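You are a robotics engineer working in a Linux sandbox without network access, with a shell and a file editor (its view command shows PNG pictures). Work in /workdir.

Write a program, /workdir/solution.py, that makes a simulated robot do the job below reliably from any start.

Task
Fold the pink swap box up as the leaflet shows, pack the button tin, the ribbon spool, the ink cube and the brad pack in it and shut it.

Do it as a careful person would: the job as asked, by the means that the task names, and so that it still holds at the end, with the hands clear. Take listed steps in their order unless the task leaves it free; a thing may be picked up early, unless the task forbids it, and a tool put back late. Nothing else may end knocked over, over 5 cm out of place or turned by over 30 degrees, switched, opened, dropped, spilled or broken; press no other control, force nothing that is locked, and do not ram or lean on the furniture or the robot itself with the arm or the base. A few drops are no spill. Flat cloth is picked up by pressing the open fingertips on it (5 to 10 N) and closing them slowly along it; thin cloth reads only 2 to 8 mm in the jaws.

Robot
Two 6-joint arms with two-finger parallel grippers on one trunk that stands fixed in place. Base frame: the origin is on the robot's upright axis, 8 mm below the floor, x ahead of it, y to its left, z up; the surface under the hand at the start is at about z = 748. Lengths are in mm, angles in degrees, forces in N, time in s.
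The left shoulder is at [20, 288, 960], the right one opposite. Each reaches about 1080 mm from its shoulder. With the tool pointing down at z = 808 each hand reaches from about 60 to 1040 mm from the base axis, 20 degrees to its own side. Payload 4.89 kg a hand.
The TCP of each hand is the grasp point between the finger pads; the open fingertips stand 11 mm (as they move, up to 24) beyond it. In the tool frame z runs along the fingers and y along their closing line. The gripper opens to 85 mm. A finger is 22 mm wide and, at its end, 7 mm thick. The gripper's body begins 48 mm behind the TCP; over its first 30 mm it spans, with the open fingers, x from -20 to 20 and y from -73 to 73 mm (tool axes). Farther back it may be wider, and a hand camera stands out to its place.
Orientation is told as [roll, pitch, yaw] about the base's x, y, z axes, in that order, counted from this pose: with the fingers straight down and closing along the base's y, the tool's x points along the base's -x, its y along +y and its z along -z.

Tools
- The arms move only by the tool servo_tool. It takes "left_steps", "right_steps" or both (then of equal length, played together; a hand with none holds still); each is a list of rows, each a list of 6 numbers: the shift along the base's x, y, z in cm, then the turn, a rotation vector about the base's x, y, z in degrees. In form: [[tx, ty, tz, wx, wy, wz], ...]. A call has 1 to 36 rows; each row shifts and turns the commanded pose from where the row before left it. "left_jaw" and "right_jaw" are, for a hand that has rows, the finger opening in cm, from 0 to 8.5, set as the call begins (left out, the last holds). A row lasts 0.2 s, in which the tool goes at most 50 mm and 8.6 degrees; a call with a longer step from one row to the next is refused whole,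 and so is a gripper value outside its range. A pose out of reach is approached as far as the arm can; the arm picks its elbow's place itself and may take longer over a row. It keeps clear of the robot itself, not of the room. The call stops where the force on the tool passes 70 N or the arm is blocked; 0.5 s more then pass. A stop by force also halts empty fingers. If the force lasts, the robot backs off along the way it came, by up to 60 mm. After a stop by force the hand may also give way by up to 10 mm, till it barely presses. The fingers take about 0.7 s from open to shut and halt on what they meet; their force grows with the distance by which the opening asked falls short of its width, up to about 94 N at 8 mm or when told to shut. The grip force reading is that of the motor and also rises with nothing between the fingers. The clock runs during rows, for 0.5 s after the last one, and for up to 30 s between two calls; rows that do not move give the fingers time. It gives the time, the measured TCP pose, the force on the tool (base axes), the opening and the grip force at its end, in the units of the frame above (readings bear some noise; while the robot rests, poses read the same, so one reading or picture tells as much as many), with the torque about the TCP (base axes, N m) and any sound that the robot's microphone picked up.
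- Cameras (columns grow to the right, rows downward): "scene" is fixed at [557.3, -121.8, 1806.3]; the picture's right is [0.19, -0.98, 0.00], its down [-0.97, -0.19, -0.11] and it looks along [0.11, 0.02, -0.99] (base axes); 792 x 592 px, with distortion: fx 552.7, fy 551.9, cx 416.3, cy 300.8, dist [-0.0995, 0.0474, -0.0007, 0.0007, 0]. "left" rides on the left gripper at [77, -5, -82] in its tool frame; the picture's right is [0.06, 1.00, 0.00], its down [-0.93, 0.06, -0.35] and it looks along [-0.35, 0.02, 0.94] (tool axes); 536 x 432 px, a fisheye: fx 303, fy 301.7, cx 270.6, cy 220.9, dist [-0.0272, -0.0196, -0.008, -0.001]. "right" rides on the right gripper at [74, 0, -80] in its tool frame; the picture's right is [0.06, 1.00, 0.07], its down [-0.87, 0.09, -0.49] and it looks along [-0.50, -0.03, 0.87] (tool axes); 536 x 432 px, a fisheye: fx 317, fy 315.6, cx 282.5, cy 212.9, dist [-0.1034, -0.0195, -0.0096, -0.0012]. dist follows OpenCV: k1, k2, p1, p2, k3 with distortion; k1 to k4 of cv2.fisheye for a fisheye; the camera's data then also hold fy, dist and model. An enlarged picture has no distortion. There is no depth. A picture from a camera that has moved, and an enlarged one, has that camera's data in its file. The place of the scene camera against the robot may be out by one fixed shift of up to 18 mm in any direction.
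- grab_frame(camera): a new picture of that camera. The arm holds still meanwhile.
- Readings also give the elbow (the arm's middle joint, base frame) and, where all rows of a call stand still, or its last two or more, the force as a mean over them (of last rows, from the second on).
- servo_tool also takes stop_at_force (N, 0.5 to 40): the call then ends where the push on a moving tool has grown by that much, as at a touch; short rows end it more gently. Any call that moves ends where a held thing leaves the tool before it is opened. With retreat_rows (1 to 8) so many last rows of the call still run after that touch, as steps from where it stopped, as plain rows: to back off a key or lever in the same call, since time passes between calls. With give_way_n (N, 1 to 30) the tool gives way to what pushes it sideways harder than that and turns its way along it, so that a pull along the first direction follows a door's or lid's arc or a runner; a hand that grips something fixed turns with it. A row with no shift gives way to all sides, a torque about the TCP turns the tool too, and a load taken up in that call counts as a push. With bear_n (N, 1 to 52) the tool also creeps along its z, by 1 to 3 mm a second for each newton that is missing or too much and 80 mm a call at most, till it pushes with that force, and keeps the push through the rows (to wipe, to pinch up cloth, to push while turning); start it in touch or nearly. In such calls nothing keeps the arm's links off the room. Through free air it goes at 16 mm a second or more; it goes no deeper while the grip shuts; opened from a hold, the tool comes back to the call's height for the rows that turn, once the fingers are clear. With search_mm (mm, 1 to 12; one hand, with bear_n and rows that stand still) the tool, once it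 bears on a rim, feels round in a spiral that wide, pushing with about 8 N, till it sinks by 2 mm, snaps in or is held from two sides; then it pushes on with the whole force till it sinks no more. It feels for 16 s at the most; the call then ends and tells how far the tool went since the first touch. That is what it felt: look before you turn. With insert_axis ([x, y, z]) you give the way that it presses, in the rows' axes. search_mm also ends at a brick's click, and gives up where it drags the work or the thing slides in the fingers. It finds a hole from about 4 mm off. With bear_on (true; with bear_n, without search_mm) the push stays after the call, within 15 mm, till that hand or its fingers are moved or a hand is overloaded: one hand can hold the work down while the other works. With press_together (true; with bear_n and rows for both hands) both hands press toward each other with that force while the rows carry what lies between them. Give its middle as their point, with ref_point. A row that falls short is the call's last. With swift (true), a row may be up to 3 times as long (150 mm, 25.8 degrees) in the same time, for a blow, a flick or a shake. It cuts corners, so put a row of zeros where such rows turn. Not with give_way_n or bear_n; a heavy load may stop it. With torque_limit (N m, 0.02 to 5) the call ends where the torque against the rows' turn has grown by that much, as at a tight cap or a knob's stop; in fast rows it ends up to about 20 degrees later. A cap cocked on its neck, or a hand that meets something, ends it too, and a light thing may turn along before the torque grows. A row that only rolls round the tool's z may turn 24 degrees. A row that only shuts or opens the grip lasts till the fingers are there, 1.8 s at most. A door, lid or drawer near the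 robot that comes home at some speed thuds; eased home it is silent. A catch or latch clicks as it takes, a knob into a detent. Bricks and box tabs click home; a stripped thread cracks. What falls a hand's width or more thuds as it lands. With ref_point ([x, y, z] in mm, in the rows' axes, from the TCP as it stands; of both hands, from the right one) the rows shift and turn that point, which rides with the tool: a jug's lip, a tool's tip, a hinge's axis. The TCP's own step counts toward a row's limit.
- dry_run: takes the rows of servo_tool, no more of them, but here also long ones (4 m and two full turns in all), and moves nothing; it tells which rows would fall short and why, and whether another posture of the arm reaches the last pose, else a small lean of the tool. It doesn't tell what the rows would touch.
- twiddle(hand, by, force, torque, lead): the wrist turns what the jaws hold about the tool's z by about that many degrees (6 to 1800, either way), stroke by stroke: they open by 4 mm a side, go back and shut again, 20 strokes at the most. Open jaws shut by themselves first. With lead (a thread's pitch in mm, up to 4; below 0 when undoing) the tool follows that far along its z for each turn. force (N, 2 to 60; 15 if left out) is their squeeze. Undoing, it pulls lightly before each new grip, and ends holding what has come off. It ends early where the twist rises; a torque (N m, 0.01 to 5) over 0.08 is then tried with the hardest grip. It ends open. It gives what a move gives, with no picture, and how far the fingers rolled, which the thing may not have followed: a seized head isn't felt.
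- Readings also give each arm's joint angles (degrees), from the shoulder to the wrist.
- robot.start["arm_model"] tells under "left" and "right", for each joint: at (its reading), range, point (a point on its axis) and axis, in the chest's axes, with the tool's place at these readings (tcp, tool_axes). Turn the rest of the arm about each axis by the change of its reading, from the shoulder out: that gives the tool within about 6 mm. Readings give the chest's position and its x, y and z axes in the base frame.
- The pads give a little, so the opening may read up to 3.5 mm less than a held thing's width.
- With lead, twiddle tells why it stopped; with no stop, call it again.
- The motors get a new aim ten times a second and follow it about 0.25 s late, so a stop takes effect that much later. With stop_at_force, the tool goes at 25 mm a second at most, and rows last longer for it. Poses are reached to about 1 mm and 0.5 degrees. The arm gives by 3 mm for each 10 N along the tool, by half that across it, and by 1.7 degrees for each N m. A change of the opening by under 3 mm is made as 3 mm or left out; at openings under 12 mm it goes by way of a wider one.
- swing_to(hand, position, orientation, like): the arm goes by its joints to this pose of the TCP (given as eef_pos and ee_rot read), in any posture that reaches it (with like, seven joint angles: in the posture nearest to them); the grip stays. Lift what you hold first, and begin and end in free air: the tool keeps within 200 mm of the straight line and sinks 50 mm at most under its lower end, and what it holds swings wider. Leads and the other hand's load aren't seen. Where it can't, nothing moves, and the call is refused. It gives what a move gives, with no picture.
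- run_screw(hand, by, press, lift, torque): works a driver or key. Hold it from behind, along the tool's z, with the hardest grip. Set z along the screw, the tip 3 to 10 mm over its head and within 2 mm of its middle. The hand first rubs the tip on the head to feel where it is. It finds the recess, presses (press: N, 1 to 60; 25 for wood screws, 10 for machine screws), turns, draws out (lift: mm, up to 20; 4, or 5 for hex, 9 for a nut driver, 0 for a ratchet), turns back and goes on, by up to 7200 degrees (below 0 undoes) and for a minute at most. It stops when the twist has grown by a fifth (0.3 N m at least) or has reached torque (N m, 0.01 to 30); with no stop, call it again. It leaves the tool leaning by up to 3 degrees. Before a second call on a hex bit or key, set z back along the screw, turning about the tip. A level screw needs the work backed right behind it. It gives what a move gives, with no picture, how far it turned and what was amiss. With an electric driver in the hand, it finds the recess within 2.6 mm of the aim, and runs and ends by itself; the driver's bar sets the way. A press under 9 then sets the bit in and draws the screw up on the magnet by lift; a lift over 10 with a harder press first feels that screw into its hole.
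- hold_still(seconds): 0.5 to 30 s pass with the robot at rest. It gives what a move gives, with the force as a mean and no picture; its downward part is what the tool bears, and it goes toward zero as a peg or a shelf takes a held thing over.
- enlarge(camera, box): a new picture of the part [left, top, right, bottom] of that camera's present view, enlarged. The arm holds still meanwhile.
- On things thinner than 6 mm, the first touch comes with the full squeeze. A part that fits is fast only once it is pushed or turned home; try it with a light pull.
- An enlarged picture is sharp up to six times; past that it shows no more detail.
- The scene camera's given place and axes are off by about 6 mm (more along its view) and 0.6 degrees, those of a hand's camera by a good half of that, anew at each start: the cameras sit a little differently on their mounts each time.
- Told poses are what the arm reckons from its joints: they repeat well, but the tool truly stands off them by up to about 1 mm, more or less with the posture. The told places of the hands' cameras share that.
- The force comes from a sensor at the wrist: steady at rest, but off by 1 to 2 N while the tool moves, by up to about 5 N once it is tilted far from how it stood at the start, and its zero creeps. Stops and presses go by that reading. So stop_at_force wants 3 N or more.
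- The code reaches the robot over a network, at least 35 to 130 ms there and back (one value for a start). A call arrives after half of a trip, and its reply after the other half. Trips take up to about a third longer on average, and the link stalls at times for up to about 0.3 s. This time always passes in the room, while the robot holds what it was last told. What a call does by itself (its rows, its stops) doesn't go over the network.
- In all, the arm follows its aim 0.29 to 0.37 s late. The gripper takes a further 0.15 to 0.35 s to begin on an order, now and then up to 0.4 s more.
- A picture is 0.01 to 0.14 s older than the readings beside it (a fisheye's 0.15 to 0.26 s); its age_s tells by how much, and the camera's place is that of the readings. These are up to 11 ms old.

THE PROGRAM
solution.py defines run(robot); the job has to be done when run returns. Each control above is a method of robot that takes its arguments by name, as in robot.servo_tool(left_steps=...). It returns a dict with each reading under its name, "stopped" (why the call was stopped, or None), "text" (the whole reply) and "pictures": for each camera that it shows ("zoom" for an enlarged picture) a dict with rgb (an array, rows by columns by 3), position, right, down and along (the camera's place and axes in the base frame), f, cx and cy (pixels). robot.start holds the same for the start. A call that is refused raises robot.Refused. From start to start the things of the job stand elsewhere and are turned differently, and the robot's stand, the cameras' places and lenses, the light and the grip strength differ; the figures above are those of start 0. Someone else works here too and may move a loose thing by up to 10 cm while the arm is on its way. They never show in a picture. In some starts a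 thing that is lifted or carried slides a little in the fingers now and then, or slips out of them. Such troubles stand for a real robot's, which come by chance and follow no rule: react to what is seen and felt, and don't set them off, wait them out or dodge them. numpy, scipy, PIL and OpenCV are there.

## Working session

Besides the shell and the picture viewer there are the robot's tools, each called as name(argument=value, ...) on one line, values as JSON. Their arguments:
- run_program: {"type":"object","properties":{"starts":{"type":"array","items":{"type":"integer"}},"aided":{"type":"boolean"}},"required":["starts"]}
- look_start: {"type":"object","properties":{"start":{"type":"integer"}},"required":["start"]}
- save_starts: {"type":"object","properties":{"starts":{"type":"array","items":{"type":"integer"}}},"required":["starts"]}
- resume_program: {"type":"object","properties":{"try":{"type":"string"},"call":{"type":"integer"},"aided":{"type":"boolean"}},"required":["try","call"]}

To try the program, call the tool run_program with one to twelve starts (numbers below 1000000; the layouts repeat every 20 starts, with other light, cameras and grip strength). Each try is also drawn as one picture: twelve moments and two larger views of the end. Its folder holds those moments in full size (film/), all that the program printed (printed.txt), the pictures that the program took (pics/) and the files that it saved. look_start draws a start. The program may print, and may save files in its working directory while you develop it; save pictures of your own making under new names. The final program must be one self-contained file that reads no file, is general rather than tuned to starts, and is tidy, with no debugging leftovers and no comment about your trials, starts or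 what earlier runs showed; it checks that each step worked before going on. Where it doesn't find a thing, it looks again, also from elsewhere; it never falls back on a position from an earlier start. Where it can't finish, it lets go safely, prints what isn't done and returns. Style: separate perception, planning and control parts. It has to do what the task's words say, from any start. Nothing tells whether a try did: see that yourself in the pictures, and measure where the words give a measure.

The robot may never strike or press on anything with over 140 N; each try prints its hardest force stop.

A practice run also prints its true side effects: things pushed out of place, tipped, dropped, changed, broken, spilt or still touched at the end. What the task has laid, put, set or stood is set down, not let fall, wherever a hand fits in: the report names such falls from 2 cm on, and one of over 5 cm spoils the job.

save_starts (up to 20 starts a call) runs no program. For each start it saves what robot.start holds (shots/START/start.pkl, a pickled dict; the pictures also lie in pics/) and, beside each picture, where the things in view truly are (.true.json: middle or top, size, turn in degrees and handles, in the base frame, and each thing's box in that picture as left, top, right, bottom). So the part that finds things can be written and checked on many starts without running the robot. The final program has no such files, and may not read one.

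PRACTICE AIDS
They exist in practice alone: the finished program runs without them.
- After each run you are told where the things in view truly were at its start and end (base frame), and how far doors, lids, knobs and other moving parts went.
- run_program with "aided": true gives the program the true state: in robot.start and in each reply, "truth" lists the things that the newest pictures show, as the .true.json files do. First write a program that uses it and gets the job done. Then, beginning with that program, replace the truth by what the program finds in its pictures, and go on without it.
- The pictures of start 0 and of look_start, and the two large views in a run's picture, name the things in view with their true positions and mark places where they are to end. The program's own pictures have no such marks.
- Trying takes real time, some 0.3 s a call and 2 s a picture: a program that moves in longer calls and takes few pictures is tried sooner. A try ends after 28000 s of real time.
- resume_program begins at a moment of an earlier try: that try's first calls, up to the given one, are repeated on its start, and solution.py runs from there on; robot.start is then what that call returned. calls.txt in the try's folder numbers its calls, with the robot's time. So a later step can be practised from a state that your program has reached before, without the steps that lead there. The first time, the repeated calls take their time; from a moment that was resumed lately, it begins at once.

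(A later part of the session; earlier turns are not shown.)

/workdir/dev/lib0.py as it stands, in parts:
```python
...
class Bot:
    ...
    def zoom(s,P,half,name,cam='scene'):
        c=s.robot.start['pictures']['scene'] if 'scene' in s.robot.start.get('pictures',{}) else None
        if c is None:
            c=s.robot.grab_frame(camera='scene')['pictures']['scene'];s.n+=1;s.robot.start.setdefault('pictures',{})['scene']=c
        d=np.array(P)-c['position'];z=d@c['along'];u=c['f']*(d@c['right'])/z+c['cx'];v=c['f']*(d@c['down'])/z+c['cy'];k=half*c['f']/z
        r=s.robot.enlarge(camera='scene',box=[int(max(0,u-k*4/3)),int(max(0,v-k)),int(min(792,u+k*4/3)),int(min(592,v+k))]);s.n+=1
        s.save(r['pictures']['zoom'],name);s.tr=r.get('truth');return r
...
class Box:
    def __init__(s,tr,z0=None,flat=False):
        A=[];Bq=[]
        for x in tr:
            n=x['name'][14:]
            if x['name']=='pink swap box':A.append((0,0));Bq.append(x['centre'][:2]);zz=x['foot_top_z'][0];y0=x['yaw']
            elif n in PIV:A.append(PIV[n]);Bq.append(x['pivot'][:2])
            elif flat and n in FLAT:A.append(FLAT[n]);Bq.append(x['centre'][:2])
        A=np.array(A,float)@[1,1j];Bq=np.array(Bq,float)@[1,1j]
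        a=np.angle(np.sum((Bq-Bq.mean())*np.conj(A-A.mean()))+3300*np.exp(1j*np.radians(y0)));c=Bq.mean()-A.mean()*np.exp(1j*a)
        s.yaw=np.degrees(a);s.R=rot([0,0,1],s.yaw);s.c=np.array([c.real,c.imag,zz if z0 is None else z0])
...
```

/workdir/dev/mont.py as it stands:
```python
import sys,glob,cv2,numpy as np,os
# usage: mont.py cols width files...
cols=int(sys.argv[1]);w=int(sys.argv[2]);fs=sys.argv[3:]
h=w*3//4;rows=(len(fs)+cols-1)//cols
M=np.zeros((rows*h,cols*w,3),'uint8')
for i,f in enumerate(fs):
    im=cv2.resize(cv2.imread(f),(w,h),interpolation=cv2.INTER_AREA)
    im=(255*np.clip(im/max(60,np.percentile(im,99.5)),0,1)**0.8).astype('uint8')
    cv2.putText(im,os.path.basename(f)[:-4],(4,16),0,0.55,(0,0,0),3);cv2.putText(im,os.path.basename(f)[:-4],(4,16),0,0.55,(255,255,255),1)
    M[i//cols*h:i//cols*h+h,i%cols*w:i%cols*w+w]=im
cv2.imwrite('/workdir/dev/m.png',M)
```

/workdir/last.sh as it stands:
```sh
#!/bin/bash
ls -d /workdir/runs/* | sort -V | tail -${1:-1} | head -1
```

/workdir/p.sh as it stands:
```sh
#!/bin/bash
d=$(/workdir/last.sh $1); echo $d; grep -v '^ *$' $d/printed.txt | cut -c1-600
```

resume_program(try="022_start0", call=99, aided=true)

```text
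start 0: the program ran to its end; ended at 306 s after 52 calls; force stops 0; side effects: none; picture: runs/024_start0/film.png
truly, at the start (base frame, mm): pink swap box middle [647.0, 40.0, 749.0], turned -36.0 degrees; button tin middle [781.0, -318.0, 763.0], turned -160.0 degrees; pink swap box inside top [648.0, 41.0, 751.0], turned -36.0 degrees; ribbon spool middle [644.0, -390.0, 763.0], turned 150.0 degrees; ink cube middle [686.0, -268.0, 763.0], turned -159.0 degrees; brad pack middle [728.0, -400.0, 762.0], turned 73.0 degrees; pink swap box left side middle [553.0, 108.0, 749.0], turned to 0.0 degrees (shut 90.0, open 0.0); pink swap box left back ear middle [615.0, 194.0, 749.0], turned to 0.0 degrees (shut 90.0, open 0.0); pink swap box left front ear middle [490.0, 21.0, 749.0], turned to -0.0 degrees (shut 90.0, open 0.0); pink swap box back wall middle [710.0, 126.0, 749.0], turned to -0.0 degrees (shut 90.0, open 0.0); pink swap box front wall middle [585.0, -47.0, 749.0], turned to -0.0 degrees (shut 90.0, open 0.0); pink swap box left lid wing middle [685.0, 274.0, 749.0], turned to 0.0 degrees (shut 90.0, open 0.0); supplies board middle [711.0, -353.0, 750.0], turned 154.0 degrees; pink swap box wall top middle [568.0, -70.0, 749.0], turned to -0.0 degrees (shut 90.0, open 0.0); pink swap box inner wall middle [552.0, -92.0, 749.0], turned to -0.0 degrees (shut 90.0, open 0.0); pink swap box lid middle [770.0, 209.0, 749.0], turned to 0.0 degrees (shut 90.0, open 0.0)
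truly, at the end (base frame, mm): pink swap box middle [647.0, 42.0, 749.0], turned -35.0 degrees; button tin middle [781.0, -318.0, 763.0], turned -160.0 degrees; pink swap box inside top [648.0, 44.0, 751.0], turned -35.0 degrees; ribbon spool middle [644.0, -390.0, 763.0], turned 150.0 degrees; ink cube middle [686.0, -268.0, 763.0], turned -159.0 degrees; brad pack middle [728.0, -400.0, 762.0], turned 73.0 degrees; pink swap box wall top middle [602.0, -22.0, 800.0], turned to 81.0 degrees (shut 90.0, open 0.0); pink swap box left lid wing middle [671.0, 261.0, 817.0], turned to 0.0 degrees (shut 90.0, open 0.0); pink swap box left front ear middle [552.0, 13.0, 773.0], turned to 89.6 degrees (shut 90.0, open 0.0); pink swap box lid flap middle [802.0, 263.0, 869.0], turned to 1.4 degrees (shut 90.0, open 0.0); pink swap box front wall middle [600.0, -25.0, 774.0], turned to 89.5 degrees (shut 90.0, open 0.0); pink swap box inner wall middle [604.0, -19.0, 776.0], turned to 98.1 degrees (shut 90.0, open 0.0); pink swap box lid middle [756.0, 197.0, 815.0], turned to 6.0 degrees (shut 90.0, open 0.0); pink swap box left back ear middle [642.0, 143.0, 773.0], turned to 87.4 degrees (shut 90.0, open 0.0); pink swap box left side middle [573.0, 94.0, 774.0], turned to 91.5 degrees (shut 90.0, open 0.0); pink swap box back wall middle [707.0, 127.0, 761.0], turned to 27.8 degrees (shut 90.0, open 0.0)
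truly, parts that move: pink swap box left side turns from 90 (shut) to 0 (open) degrees: 0 at the start, 0 to 91.5 on the way, 91.5 at the end; pink swap box left back ear turns from 90 (shut) to 0 (open) degrees: 0 at the start, 0 to 88.3 on the way, 87.4 at the end; pink swap box left front ear turns from 90 (shut) to 0 (open) degrees: -0 at the start, -0 to 89.6 on the way, 89.6 at the end; pink swap box back wall turns from 90 (shut) to 0 (open) degrees: -0 at the start, -0 to 78.9 on the way, 27.8 at the end; pink swap box front wall turns from 90 (shut) to 0 (open) degrees: -0 at the start, -0 to 89.5 on the way, 89.5 at the end; pink swap box left lid wing turns from 90 (shut) to 0 (open) degrees: 0 at the start, 0 to 0 on the way, 0 at the end; pink swap box wall top turns from 90 (shut) to 0 (open) degrees: -0 at the start, -0 to 81 on the way, 81 at the end; pink swap box inner wall turns from 90 (shut) to 0 (open) degrees: -0 at the start, -0 to 98.1 on the way, 98.1 at the end
```

```bash
cd /workdir && ./p.sh; python3 dev/mont.py 2 536 $(./last.sh)/f?.jpg
```

```text
/workdir/runs/024_start0
[647.   42.2 747.7] -35.01572027237839
   >> ["left joints allow a turn about the tool's z of: [170.0, -170.0]", "right joints allow a turn about the tool's z of: [110.0, -230.0]"]
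   >> ["left joints allow a turn about the tool's z of: [50.0, -290.0]", "right joints allow a turn about the tool's z of: [200.0, -140.0]"]
   >> ["right joints allow a turn about the tool's z of: [200.0, -140.0]"]
   >> ["left joints allow a turn about the tool's z of: [50.0, -290.0]"]
   >> ["right joints allow a turn about the tool's z of: [200.0, -140.0]"]
   >> ["left joints allow a turn about the tool's z of: [50.0, -290.0]"]
0 [6.9 0.4 2.5] bw=0 lf=-0 | [326.4  37.8  -0.6]   >> ["left joints allow a turn about the tool's z of: [50.0, -290.0]"]
A [ 6.7 -0.8  0.1] bw=1.6 lf=-0 | [325.3  38.1  16.4]   >> ["left joints allow a turn about the tool's z of: [50.0, -300.0]"]
AB [ 9.5 -0.8  0.6] bw=1.5 lf=-0 |    >> ["left joints allow a turn about the tool's z of: [40.0, -300.0]"]
B [7.8 0.9 0.5] bw=1.4 lf=-0 | [322.5 -35.4  -0. ] -0.6161670687767582
   >> ["left joints allow a turn about the tool's z of: [40.0, -300.0]"]
8 [ 4.2 -2.8  0.1] bw=4.1 lf=-0 rbe=86 lbe=87.3 60.7 10
   >> ["left joints allow a turn about the tool's z of: [40.0, -300.0]"]
15 [ 1.6 -0.1 -0.1] bw=8.1 lf=1 rbe=86 lbe=87.3 60.5 11
   >> ["left joints allow a turn about the tool's z of: [40.0, -300.0]"]
25 [-0.6 -0.8 -0.7] bw=14.3 lf=2.1 rbe=86 lbe=87.3 60.5 12
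   >> ["left joints allow a turn about the tool's z of: [40.0, -300.0]"]
35 [ 0.4  0.  -0.6] bw=20.8 lf=2.7 rbe=86 lbe=87.3 60.5 13
   >> ["left joints allow a turn about the tool's z of: [40.0, -300.0]"]
50 [ 0.5  0.2 -0.2] bw=33.9 lf=2.8 rbe=86 lbe=87.7 60.5 14
   >> ["left joints allow a turn about the tool's z of: [50.0, -300.0]"]
65 [ 0.7 -0.3 -0.5] bw=49.5 lf=2.7 rbe=87.1 lbe=88.3 60.5 15
   >> ["left joints allow a turn about the tool's z of: [50.0, -290.0]"]
80 [ 0.   0.  -0.4] bw=65.8 l=18.9 lf=2.6 rbe=88.2 60.5 16
   >> ["left joints allow a turn about the tool's z of: [60.0, -290.0]"]
92 [ 0.  -0.2 -0.4] bw=78.9 l=18.2 lf=2.4 rbe=88.9 60.5 17
   >> ["left joints allow a turn about the tool's z of: [40.0, -300.0]"]
rel [-0.7 -0.2 -0.1] bw=27.8 lf=1.4 rbe=86.3 lbe=87.4 60.5 18
   >> ['left hand out of reach, approached as far as the arm can: row 8 (row 8: joint 6 at its end (1 is at the shoulder); short by 6.0 mm and 7.0 degrees)', "left joints allow a turn about the tool's z of: [0.0, -350.0]"]
down [-0.7 -0.5  0.2] bw=27.8 lf=1.4 rbe=86.3 lbe=87.4 85.2 19
   >> ["left joints allow a turn about the tool's z of: [0.0, -340.0]"]
45 [-0.9 -0.4 -0.2] bw=27.8 lf=1.4 rbe=86.3 lbe=87.4 85.2 20
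   >> ["left joints allow a turn about the tool's z of: [0.0, -340.0]"]
60 [-0.8 -0.6  0. ] bw=27.8 lf=1.4 rbe=86.3 lbe=87.4 85.2 21
   >> ["left joints allow a turn about the tool's z of: [10.0, -340.0]"]
75 [-0.7 -0.2  0. ] bw=27.8 l=6 rbe=86.3 lbe=87.4 85.2 22
   >> ["left joints allow a turn about the tool's z of: [10.0, -330.0]"]
90 [-0.5 -0.3  0.2] bw=27.8 l=6 rbe=86.3 lbe=87.4 85.2 23
   >> ["left joints allow a turn about the tool's z of: [10.0, -330.0]"]
40 [-0.9 -0.4 -0.2] bw=27.8 l=6 rbe=86.3 lbe=87.4 40.3 24
   >> ["left joints allow a turn about the tool's z of: [10.0, -330.0]"]
15 [-0.7 -0.   0.2] bw=27.8 l=6 rbe=86.3 lbe=87.4 15.6 25
   >> ["left joints allow a turn about the tool's z of: [10.0, -330.0]"]
0 [-0.6 -0.2  0.3] bw=27.8 l=6 rbe=86.3 lbe=87.4 0.0 26
   >> ["right joints allow a turn about the tool's z of: [200.0, -140.0]"]
   >> ["right joints allow a turn about the tool's z of: [170.0, -170.0]"]
   >> ['left hand out of reach, approached as far as the arm can: row 3 (row 3: joint 6 at its end (1 is at the shoulder); short by 3.0 mm and 4.0 degrees)', "left joints allow a turn about the tool's z of: [0.0, -350.0]"]
spin [-0.5 -0.6 -0.2] box[647, 42, 749] yaw-35 tilt0 lf=1.4 l=6 rlw=0 llw=0 rbe=86.3 lbe=87.4 bw=27.8 rs=90.1 ls=91.5 [13.4, 30.3, 0.0, 62.7, 93.0, 90.8, -175.3] 29
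   >> ["right joints allow a turn about the tool's z of: [180.0, -160.0]"]
at [2.4 0.5 2.6] rlw=0 l=6 lf=1.4 bw=27.8 | [122.7 104.9 130.7] [-0.1, 44.5, 0.0, 79.5, 116.6, 35.5, -8.9]
   >> ["right joints allow a turn about the tool's z of: [180.0, -160.0]"]
30 [2.1 0.3 2.6] rlw=0 l=6 lf=1.4 bw=27.8 |    >> ["right joints allow a turn about the tool's z of: [180.0, -160.0]"]
60 [2.5 0.4 2.6] rlw=0 lf=1.4 bw=27.8 |    >> ["right joints allow a turn about the tool's z of: [180.0, -170.0]"]
90 [2.5 0.4 2.2] lf=1.4 bw=27.8 |    >> ["right joints allow a turn about the tool's z of: [170.0, -170.0]"]
120 [ 2.7 -0.1  2.3] rlw=0 bw=27.8 |    >> ["right joints allow a turn about the tool's z of: [170.0, -170.0]"]
150 [2.4 0.1 2.1] rlw=0 bw=27.8 |    >> ["right joints allow a turn about the tool's z of: [170.0, -170.0]"]
165 [2.  0.5 2.3] rlw=0 bw=27.8 | 5s [2.3 0.4 2.6] rlw=0 bw=27.8 |    >> ["right joints allow a turn about the tool's z of: [190.0, -150.0]"]
rel [2.3 0.3 2.3] rlw=0 l=6 lf=1.4 | 40
   >> ["left joints allow a turn about the tool's z of: [130.0, -210.0]"]
spin [ 0.  -0.2 -0.2] box[647, 42, 749] yaw-35 tilt0 rs=90.1 wt=81 llw=0 fw=89.5 iw=98.1 ls=91.5 lbe=87.4 l=6 lf=1.4 rbe=86.3 [11.7, 8.6, 0.0, 92.0, 100.2, 89.6, -42.1] 41
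   >> ["right joints allow a turn about the tool's z of: [280.0, -70.0]"]
at [-0.4 -0.   1.1] llw=0 l=6 bw=27.8 | [-122.6  106.4  130.5] [23.2, 29.2, 0.0, 135.8, 216.8, 68.1, -106.1]
   >> ["right joints allow a turn about the tool's z of: [280.0, -60.0]"]
30 [0.  0.  1.6] llw=0 l=6 bw=27.8 |    >> ["right joints allow a turn about the tool's z of: [280.0, -60.0]"]
60 [-0.3  0.2  1.1] llw=0 l=6 bw=27.8 |    >> ["right joints allow a turn about the tool's z of: [280.0, -60.0]"]
90 [-0.4 -0.3  1.2] llw=0 l=6 bw=27.8 |    >> ["right joints allow a turn about the tool's z of: [280.0, -60.0]"]
120 [0.  0.1 0.9] llw=0 l=6 bw=27.8 |    >> ["right joints allow a turn about the tool's z of: [280.0, -60.0]"]
150 [-0.2 -0.6  1.7] llw=0 l=6 bw=27.8 |    >> ["right joints allow a turn about the tool's z of: [280.0, -60.0]"]
165 [ 0.1 -0.4  1.5] llw=0 l=6 bw=27.8 | 5s [-0.1 -0.5  1.6] llw=0 l=6 bw=27.8 |    >> ["right joints allow a turn about the tool's z of: [290.0, -50.0]"]
rel [0.3 0.1 0.7] llw=0 l=6 lf=1.4 bw=27.8 | 51
   >> ["left joints allow a turn about the tool's z of: [80.0, -270.0]"]
spin [-0.3 -0.7 -0.3] box[647, 42, 749] yaw-35 tilt0 wt=81 llw=0 lfe=89.6 lf=1.4 fw=89.5 iw=98.1 l=6 lbe=87.4 ls=91.5 bw=27.8 rlw=0 [7.8, 15.3, 0.0, 83.7, 98.3, 90.0, -95.9] 52
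box[647, 42, 749] yaw-35 tilt0 wt=81 llw=0 lfe=89.6 lf=1.4 fw=89.5 iw=98.1 l=6 lbe=87.4 ls=91.5 bw=27.8 rlw=0 52 129.69578456878662
```

```bash
cd /workdir && grep -h "as much as was asked" runs/005_start0/printed.txt | head -1; cat > dev/lay.py <<'EOF'
import pickle,json,glob,numpy as np,cv2,sys
H=[(0,-185.5),(85.5,-185.5),(92.5,-131.7),(95.5,-137.5),(129.5,-137.5),(139.5,-119),(142,-78),(142,78),(139.5,119),(129.5,137.5),(87,138),(110,146),(129.5,184),(129.5,261),(87,281),(70,327),(0,327)]
O=np.array(H+[(-x,y) for x,y in H[::-1]])
def proj(c,P):
    d=P-np.array(c['position']);X=np.stack([d@c['right'],d@c['down'],d@c['along']],-1)
    K=np.array([[c['f'],0,c['cx']],[0,c.get('fy',c['f']),c['cy']],[0,0,1]])
    return cv2.projectPoints(X,np.zeros(3),np.zeros(3),K,np.array(c.get('dist',[0]*5),float))[0][:,0]
tiles=[]
for s in range(20):
    st=pickle.load(open(f'shots/{s}/start.pkl','rb'));c=st['pictures']['scene']
    tr=json.load(open(glob.glob(f'shots/{s}/pics/*scene*.true.json')[0]))['things']
    bx=[t for t in tr if t['name']=='pink swap box']
    if not bx:
        for f in glob.glob(f'shots/{s}/pics/*.true.json'):
            bx+=[t for t in json.load(open(f))['things'] if t['name']=='pink swap box']
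    z=bx[0]['foot_top_z'][0] if bx else 740
    k=3.6;xs=np.arange(1300,150,-k);ys=np.arange(700,-700,-k);X,Y=np.meshgrid(xs,ys,indexing='ij')
    uv=proj(c,np.stack([X,Y,0*X+z],-1).reshape(-1,3)).reshape(*X.shape,2).astype('f')
    im=cv2.remap(c['rgb'],uv[...,0],uv[...,1],1);im=(255*np.clip(im/np.percentile(im,99.5),0,1)**.8).astype('uint8')
    if bx:
        a=np.radians(bx[0]['yaw']);P=O@np.array([[np.cos(a),np.sin(a)],[-np.sin(a),np.cos(a)]])+bx[0]['centre'][:2]
        cv2.polylines(im,[np.stack([(700-P[:,1])/k,(1300-P[:,0])/k],-1).astype('i')],True,(0,255,255),1)
    cv2.putText(im,f"{s} {bx[0]['yaw'] if bx else ''}",(4,312),0,.55,(255,255,0),2);tiles.append(im)
cv2.imwrite('dev/m.png',np.vstack([np.hstack(tiles[i:i+5]) for i in range(0,20,5)])[...,::-1])
st=pickle.load(open('shots/0/start.pkl','rb'));print(json.dumps(st['arm_model']))
EOF
python3 dev/lay.py
```

```text
   >> ["stopped in row 5 (left hand): the force on the tool changed by as much as was asked; the commanded pose now lies on the row's line, as far along as the tool got"]
{"left": {"at": [16.81, 8.75, 0.0, 94.38, 103.08, 90.05, 16.78], "range": [[-170.0, 170.0], [-95.0, 112.0], [0.0, 0.0], [2.0, 164.0], [-66.0, 273.0], [-170.0, 170.0], [-175.0, 175.0]], "point": [[60.0, 420.0, 0.0], [20.1, 287.9, 0.0], [20.1, 287.9, 0.0], [119.9, 394.6, 420.1], [485.3, 284.2, 331.0], [448.6, 162.6, 331.0], [544.3, 133.8, 230.9]], "axis": [[0.0, 0.0, -1.0], [0.2892, 0.9573, 0.0], [0.0, 0.0, 0.0], [0.2892, 0.9573, 0.0], [-0.2892, -0.9573, 0.0], [0.9573, -0.2892, -0.0009], [0.0006, -0.0011, 1.0]], "slides": [false, false, false, false, false, false, false], "tcp": [544.2, 133.9, 88.9], "tool_axes": [[-1.0, 0.0006, 0.0006], [0.0006, 1.0, 0.0011], [-0.0006, 0.0011, -1.0]]}, "right": {"at": [-25.76, -2.86, 0.0, 110.17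, 107.34, 90.0, -25.76], "range": [[-170.0, 170.0], [-95.0, 112.0], [0.0, 0.0], [2.0, 164.0], [-66.0, 273.0], [-170.0, 170.0], [-175.0, 175.0]], "point": [[60.0, -420.0, 0.0], [120.0, -295.7, 0.0], [120.0, -295.7, 0.0], [44.0, -404.5, 424.5], [381.0, -567.1, 307.8], [436.2, -452.7, 307.8], [526.3, -496.2, 207.8]], "axis": [[0.0, 0.0, 1.0], [0.4345, 0.9007, 0.0], [0.0, 0.0, 0.0], [0.4345, 0.9007, 0.0], [-0.4345, -0.9007, 0.0], [-0.9007, 0.4345, -0.0004], [0.0003, -0.0002, -1.0]], "slides": [false, false, false, false, false, false, false], "tcp": [526.4, -496.2, 65.8], "tool_axes": [[-1.0, 0.0, -0.0003], [0.0, 1.0, -0.0002], [0.0003, -0.0002, -1.0]]}}
```

View /workdir/dev/m.png

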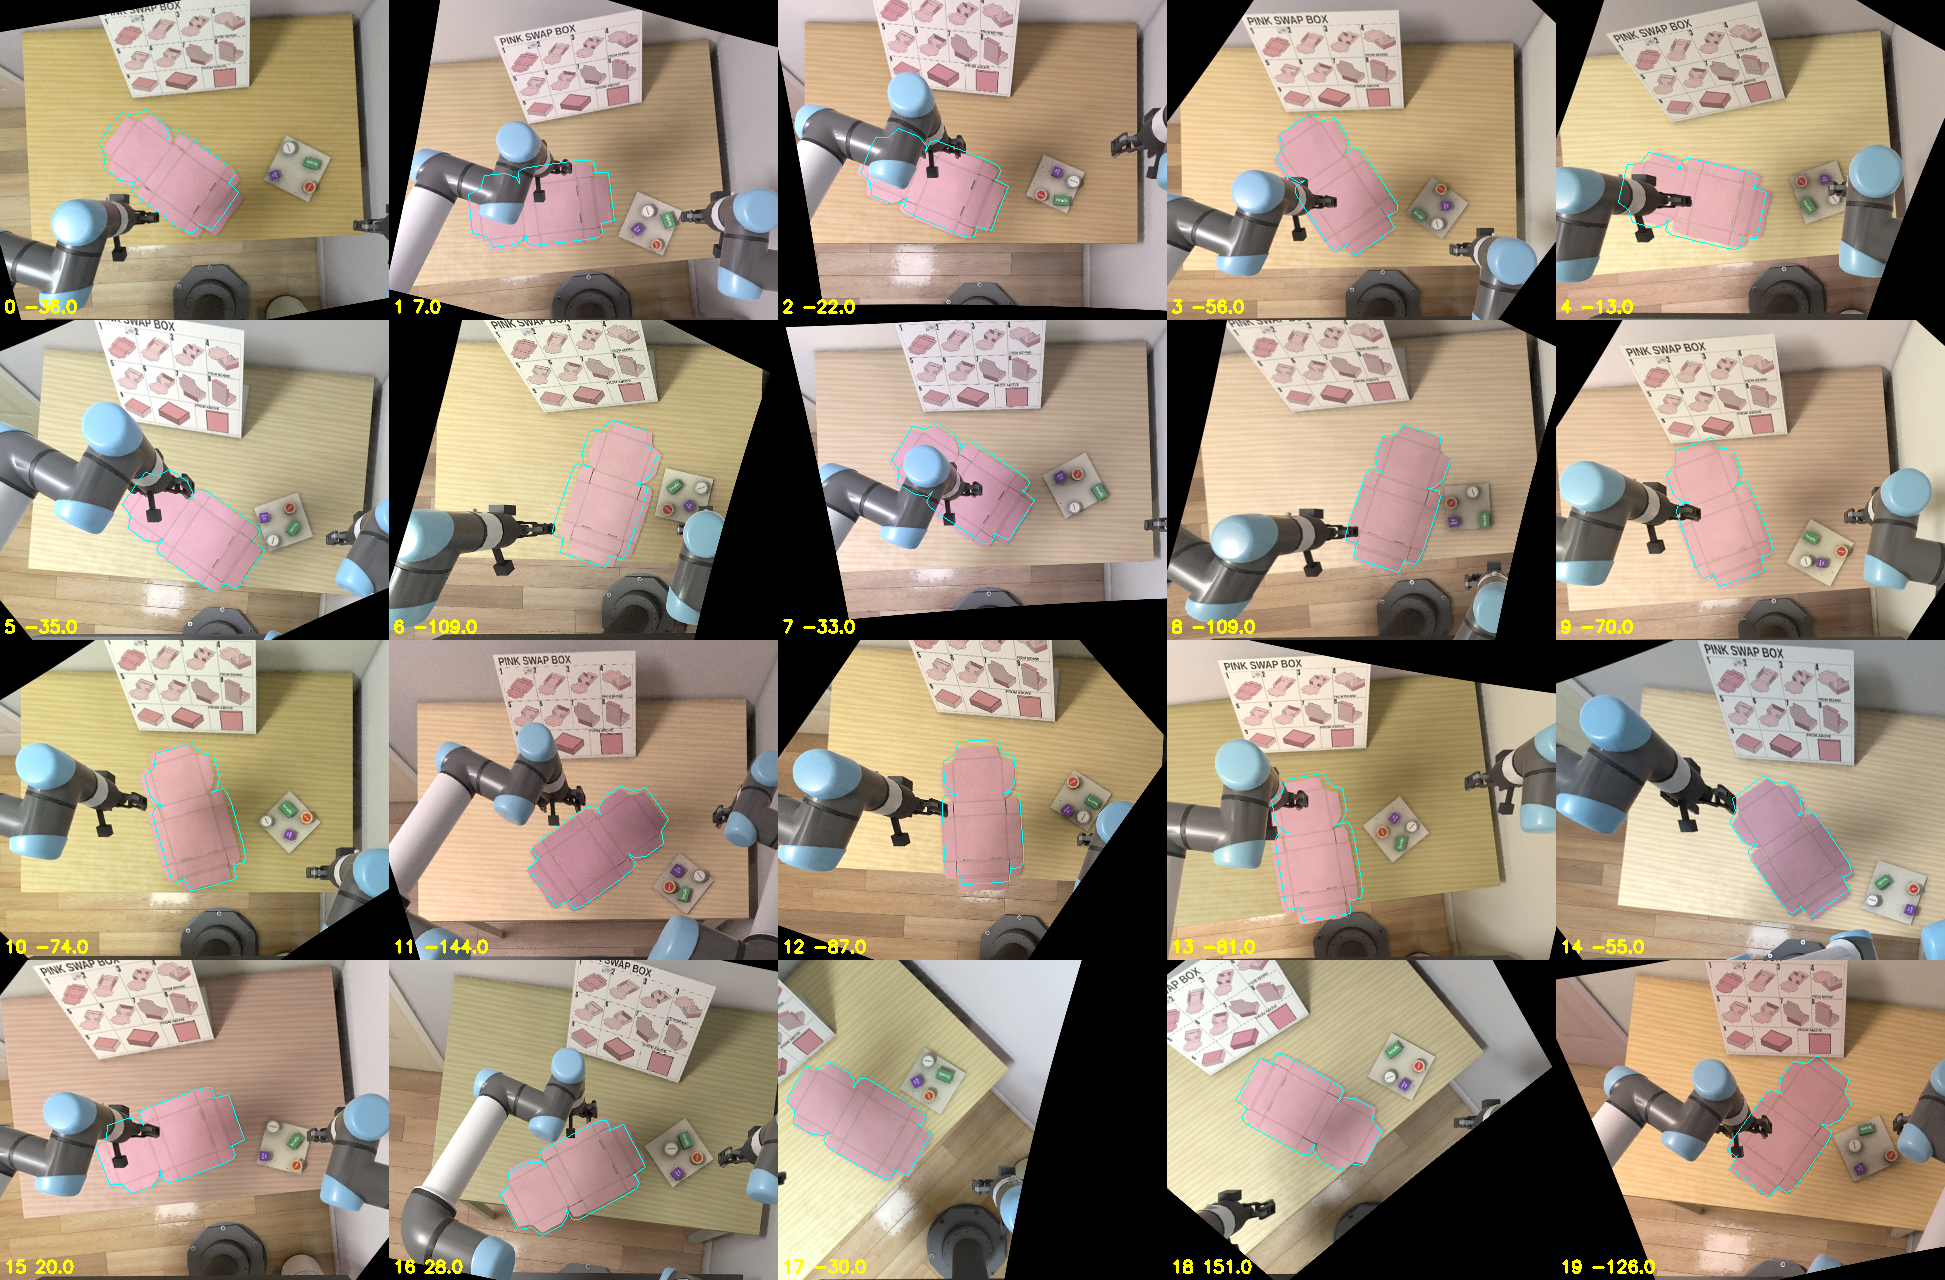

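```bash
cd /workdir && cat > dev/tr.py <<'EOF'
import json,glob,pickle,numpy as np
def truth(s):
    d={}
    for f in sorted(glob.glob(f'/workdir/shots/{s}/pics/*.true.json')):
        for t in json.load(open(f))['things']: d[t['name']]=t
    return d
def start(s): return pickle.load(open(f'/workdir/shots/{s}/start.pkl','rb'))
ALL=list(range(23))+[33,38,57,111,1013,2018,5006]
ITEMS=['button tin','ribbon spool','ink cube','brad pack']
if __name__=='__main__':
  for s in sorted(ALL,key=lambda s:s%20):
    d=truth(s);b=d.get('pink swap box');c=np.array(b['centre'][:2]);st=start(s)
    it=np.array([d[n]['centre'][:2] for n in ITEMS if n in d]);bd=d.get('supplies board',{'centre':[0,0],'yaw':0})
    print(s,c.astype(int),int(b['yaw']),'z',int(b['foot_top_z'][0]),'dL,dR',int(np.hypot(*(c-[60,420]))),int(np.hypot(*(c-[60,-420]))),'items L',int(np.hypot(*(it-[60,420]).T).max()),'R',int(np.hypot(*(it-[60,-420]).T).min()),int(np.hypot(*(it-[60,-420]).T).max()),'board',[int(v) for v in bd['centre'][:2]],int(bd['yaw']),'cam',np.array(st['pictures']['scene']['position']).astype(int))
EOF
python3 dev/tr.py
```

```text
0 [647  40] -36 z 748 dL,dR 699 745 items L 1057 R 584 728 board [711, -353] 154 cam [ 557 -121 1806]
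20 [647  40] -36 z 748 dL,dR 699 745 items L 1057 R 584 728 board [711, -353] 154 cam [-180 1638 1964]
1 [570  82] 7 z 735 dL,dR 611 715 items L 864 R 400 522 board [508, -251] 156 cam [ 465  -90 1830]
21 [570  82] 7 z 735 dL,dR 611 715 items L 864 R 400 522 board [508, -251] 156 cam [ 469  -40 1839]
2 [619  73] -22 z 749 dL,dR 657 745 items L 982 R 526 628 board [0, 0] 0 cam [ 376  -80 1766]
22 [619  73] -22 z 749 dL,dR 657 745 items L 982 R 526 628 board [0, 0] 0 cam [ 354 -175 2131]
3 [583  54] -56 z 749 dL,dR 638 705 items L 905 R 460 574 board [556, -278] -37 cam [ 486 -190 1760]
4 [565 141] -13 z 733 dL,dR 576 754 items L 893 R 533 630 board [0, 0] 0 cam [ 495 -292 1754]
5 [506 -50] -35 z 749 dL,dR 647 579 items L 951 R 459 561 board [570, -330] 109 cam [ 306 -225 1779]
6 [611 -58] -109 z 738 dL,dR 729 659 items L 1042 R 571 647 board [661, -344] -104 cam [ 583 -420 1716]
5006 [611 -58] -109 z 738 dL,dR 729 659 items L 1042 R 571 647 board [661, -344] -104 cam [ 455 -209 1730]
7 [679 -21] -33 z 730 dL,dR 760 736 items L 1081 R 576 693 board [0, 0] 0 cam [ 490 -164 1776]
8 [ 593 -113] -109 z 749 dL,dR 753 615 items L 1031 R 523 622 board [630, -384] 93 cam [ 569 -456 1773]
9 [544  93] -70 z 745 dL,dR 584 705 items L 858 R 406 503 board [471, -258] -120 cam [ 415 -225 1773]
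10 [596 -17] -74 z 730 dL,dR 691 670 items L 1029 R 540 631 board [0, 0] 0 cam [ 461 -246 1723]
11 [519  -1] -144 z 740 dL,dR 622 621 items L 928 R 334 420 board [432, -366] 52 cam [  52 -161 2100]
111 [519  -1] -144 z 740 dL,dR 622 621 items L 928 R 334 420 board [432, -366] 52 cam [ 231 -249 1775]
12 [610 -37] -87 z 741 dL,dR 715 670 items L 1086 R 622 745 board [744, -390] 147 cam [ 475 -389 1732]
13 [486 154] -81 z 750 dL,dR 502 714 items L 840 R 580 670 board [628, -142] 38 cam [ 469   66 1816]
33 [486 154] -81 z 750 dL,dR 502 714 items L 840 R 580 670 board [628, -142] 38 cam [ 423 -218 1773]
1013 [486 154] -81 z 750 dL,dR 502 714 items L 840 R 580 670 board [628, -142] 38 cam [ 339 -155 1781]
14 [ 503 -179] -55 z 749 dL,dR 745 504 items L 1055 R 314 386 board [405, -509] -108 cam [ 237 -410 1773]
15 [671  24] 20 z 737 dL,dR 728 755 items L 976 R 501 649 board [0, 0] 0 cam [ 517 -281 1803]
16 [544 -21] 28 z 744 dL,dR 654 627 items L 970 R 467 581 board [0, 0] 0 cam [ 146    6 2122]
17 [692 353] -30 z 730 dL,dR 635 998 items L 912 R 949 1050 board [0, 0] 0 cam [ 691   59 1782]
57 [692 353] -30 z 730 dL,dR 635 998 items L 912 R 949 1050 board [0, 0] 0 cam [ 603  -42 1740]
18 [779 248] 151 z 732 dL,dR 739 981 items L 1051 R 831 961 board [914, -137] -119 cam [ 678  -83 1752]
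38 [780 248] 151 z 732 dL,dR 740 982 items L 1051 R 830 961 board [0, 0] 0 cam [ 757 -124 1765]
2018 [779 248] 151 z 732 dL,dR 739 981 items L 1051 R 831 961 board [914, -137] -119 cam [ 656  -96 1758]
19 [ 649 -106] -126 z 737 dL,dR 789 667 items L 1068 R 486 629 board [624, -423] -156 cam [ 200 -291 2028]
```

```bash
cd /workdir && ls && ls dev && cat dev/lib0.py
```

```text
dev
last.sh
p.sh
pics
runs
shots
solution.py
start0
blank.png
lay.py
leaf.png
lib0.py
m.png
mont.py
ops0.py
ops1.py
r.png
rect0.py
scenes0.png
scenes12.png
scenes18.png
scenes6.png
scenesB.png
tr.py
import numpy as np, pickle, cv2, json
from scipy.spatial.transform import Rotation as Rot
np.set_printoptions(precision=1,suppress=True,linewidth=200)
R0=np.diag([-1.,1,-1])
def rot(axis,deg):
    a=np.array(axis,float);return Rot.from_rotvec(a/np.linalg.norm(a)*np.radians(deg)).as_matrix()
def unit(v):
    v=np.array(v,float);return v/np.linalg.norm(v)
def frame(z,x):
    z=unit(z);x=np.array(x,float);x=unit(x-z*(x@z));return np.stack([x,np.cross(z,x),z],1)
class Bot:
    def __init__(s,robot):
        s.robot=robot;s.r=robot.start;s.cmd={h:s.pose(h) for h in('left','right')};s.n=0
    def pose(s,h):
        return np.array(s.r[h+'_eef_pos'],float),Rot.from_euler('xyz',s.r[h+'_ee_rot'],degrees=True).as_matrix()@R0
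    def f(s,h): return np.array(s.r[h+'_ft_force'])
    def play(s,tracks,jaw={},**kw):
        n=max(len(t) for t in tracks.values())
        rows={}
        for h,t in tracks.items():
            t=list(t)+[t[-1]]*(n-len(t));p,R=s.cmd[h];rows[h]=[]
            for q,Q in t:
                rows[h].append([*((q-p)/10).tolist(),*Rot.from_matrix(Q@R.T).as_rotvec(degrees=True).tolist()]);p,R=q,Q
            s.cmd[h]=(p,R)
        for i in range(0,n,36):
            a={h+'_steps':r[i:i+36] for h,r in rows.items()}
            if i==0:a.update({h+'_jaw':v/10 for h,v in jaw.items()})
            s.r=s.robot.servo_tool(**a,**kw);s.n+=1
            extra=[l for l in s.r['text'].split('\n') if not l.startswith(('left_','right_','chest','t:'))]
            extra=[l for l in extra if 'as much as was asked' not in l and 'stops so far' not in l]
            if extra: print('   >>',extra)
            if s.r['stopped'] or kw:
                for h in tracks:s.cmd[h]=s.pose(h)
            if s.r['stopped']: break
        return s.r
    def track(s,h,way,step=45,turn=8):
        p,R=s.cmd[h];out=[]
        for q,Q in way:
            q=np.array(q,float);w=Rot.from_matrix(Q@R.T).as_rotvec(degrees=True)
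            n=max(1,int(np.ceil(max(np.linalg.norm(q-p)/step,np.linalg.norm(w)/turn))))
            out+=[(p+(q-p)*k/n,Rot.from_rotvec(w*k/n,degrees=True).as_matrix()@R) for k in range(1,n+1)];p,R=q,Q
        return out
    def go(s,ways,step=45,turn=8,jaw={},**kw):
        return s.play({h:s.track(h,w,step,turn) for h,w in ways.items()},jaw,**kw)
    def by(s,h,d,**kw):
        p,R=s.cmd[h];return s.go({h:[(p+d,R)]},**kw)
    def zoom(s,P,half,name,cam='scene'):
        c=s.robot.start['pictures']['scene'] if 'scene' in s.robot.start.get('pictures',{}) else None
        if c is None:
            c=s.robot.grab_frame(camera='scene')['pictures']['scene'];s.n+=1;s.robot.start.setdefault('pictures',{})['scene']=c
        d=np.array(P)-c['position'];z=d@c['along'];u=c['f']*(d@c['right'])/z+c['cx'];v=c['f']*(d@c['down'])/z+c['cy'];k=half*c['f']/z
        r=s.robot.enlarge(camera='scene',box=[int(max(0,u-k*4/3)),int(max(0,v-k)),int(min(792,u+k*4/3)),int(min(592,v+k))]);s.n+=1
        s.save(r['pictures']['zoom'],name);s.tr=r.get('truth');return r
    def snap(s,cam,name):
        r=s.robot.grab_frame(camera=cam);s.n+=1;s.save(r['pictures'][cam],name);s.tr=r.get('truth');return r
    def save(s,p,name):
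        cv2.imwrite(name+'.jpg',p['rgb'][...,::-1]);pickle.dump(p,open(name+'.pkl','wb'))
def angles(tr):
    out=[]
    for x in tr or []:
        if 'moves' in x: out.append(''.join(w[0] for w in x['name'][14:].split())+'=%g'%x['now'])
        elif x['name']=='pink swap box': out.append('box%s yaw%g tilt%g'%([int(v) for v in x['centre']],x['yaw'],x['tilt']))
    return ' '.join(out)
PIV={'back wall':(0,81.5),'front wall':(0,-81.5),'left side':(-91.5,0),'right side':(91.5,0)}
FLAT={'left back ear':(-116.4,106.3),'right back ear':(116.4,106.3),'left front ear':(-116.5,-107.4),'right front ear':(116.5,-107.4),'inner wall':(0,-162.9),'lid':(0,208.3),'left lid wing':(-106.1,211.6),'right lid wing':(106.1,211.6),'lid flap':(0,305.5),'wall top':(0,-135.1)}
class Box:
    def __init__(s,tr,z0=None,flat=False):
        A=[];Bq=[]
        for x in tr:
            n=x['name'][14:]
            if x['name']=='pink swap box':A.append((0,0));Bq.append(x['centre'][:2]);zz=x['foot_top_z'][0];y0=x['yaw']
            elif n in PIV:A.append(PIV[n]);Bq.append(x['pivot'][:2])
            elif flat and n in FLAT:A.append(FLAT[n]);Bq.append(x['centre'][:2])
        A=np.array(A,float)@[1,1j];Bq=np.array(Bq,float)@[1,1j]
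        a=np.angle(np.sum((Bq-Bq.mean())*np.conj(A-A.mean()))+3300*np.exp(1j*np.radians(y0)));c=Bq.mean()-A.mean()*np.exp(1j*a)
        s.yaw=np.degrees(a);s.R=rot([0,0,1],s.yaw);s.c=np.array([c.real,c.imag,zz if z0 is None else z0])
    def pose(s,pt,R,off=(0,0,23.7)):
        Q=s.R@R;return s.c+s.R@np.array(pt,float)-Q@np.array(off,float),Q
    def local(s,pose,off=(0,0,23.7)):
        return s.R.T@(pose[0]+pose[1]@np.array(off,float)-s.c)
def lean(dirdeg,tilt,camdeg):
    """tool whose body leans toward dirdeg by tilt, camera toward camdeg"""
    d=np.radians(dirdeg)
    return rot([-np.sin(d),np.cos(d),0],tilt)@rot([0,0,1],camdeg-180)@R0
def ang(tr,keys):
    a=angles(tr).split();return ' '.join(w for k in keys.split() for w in a if w.split('=')[0]==k)
def boxs(tr): return ' '.join(angles(tr).split()[:5])
```

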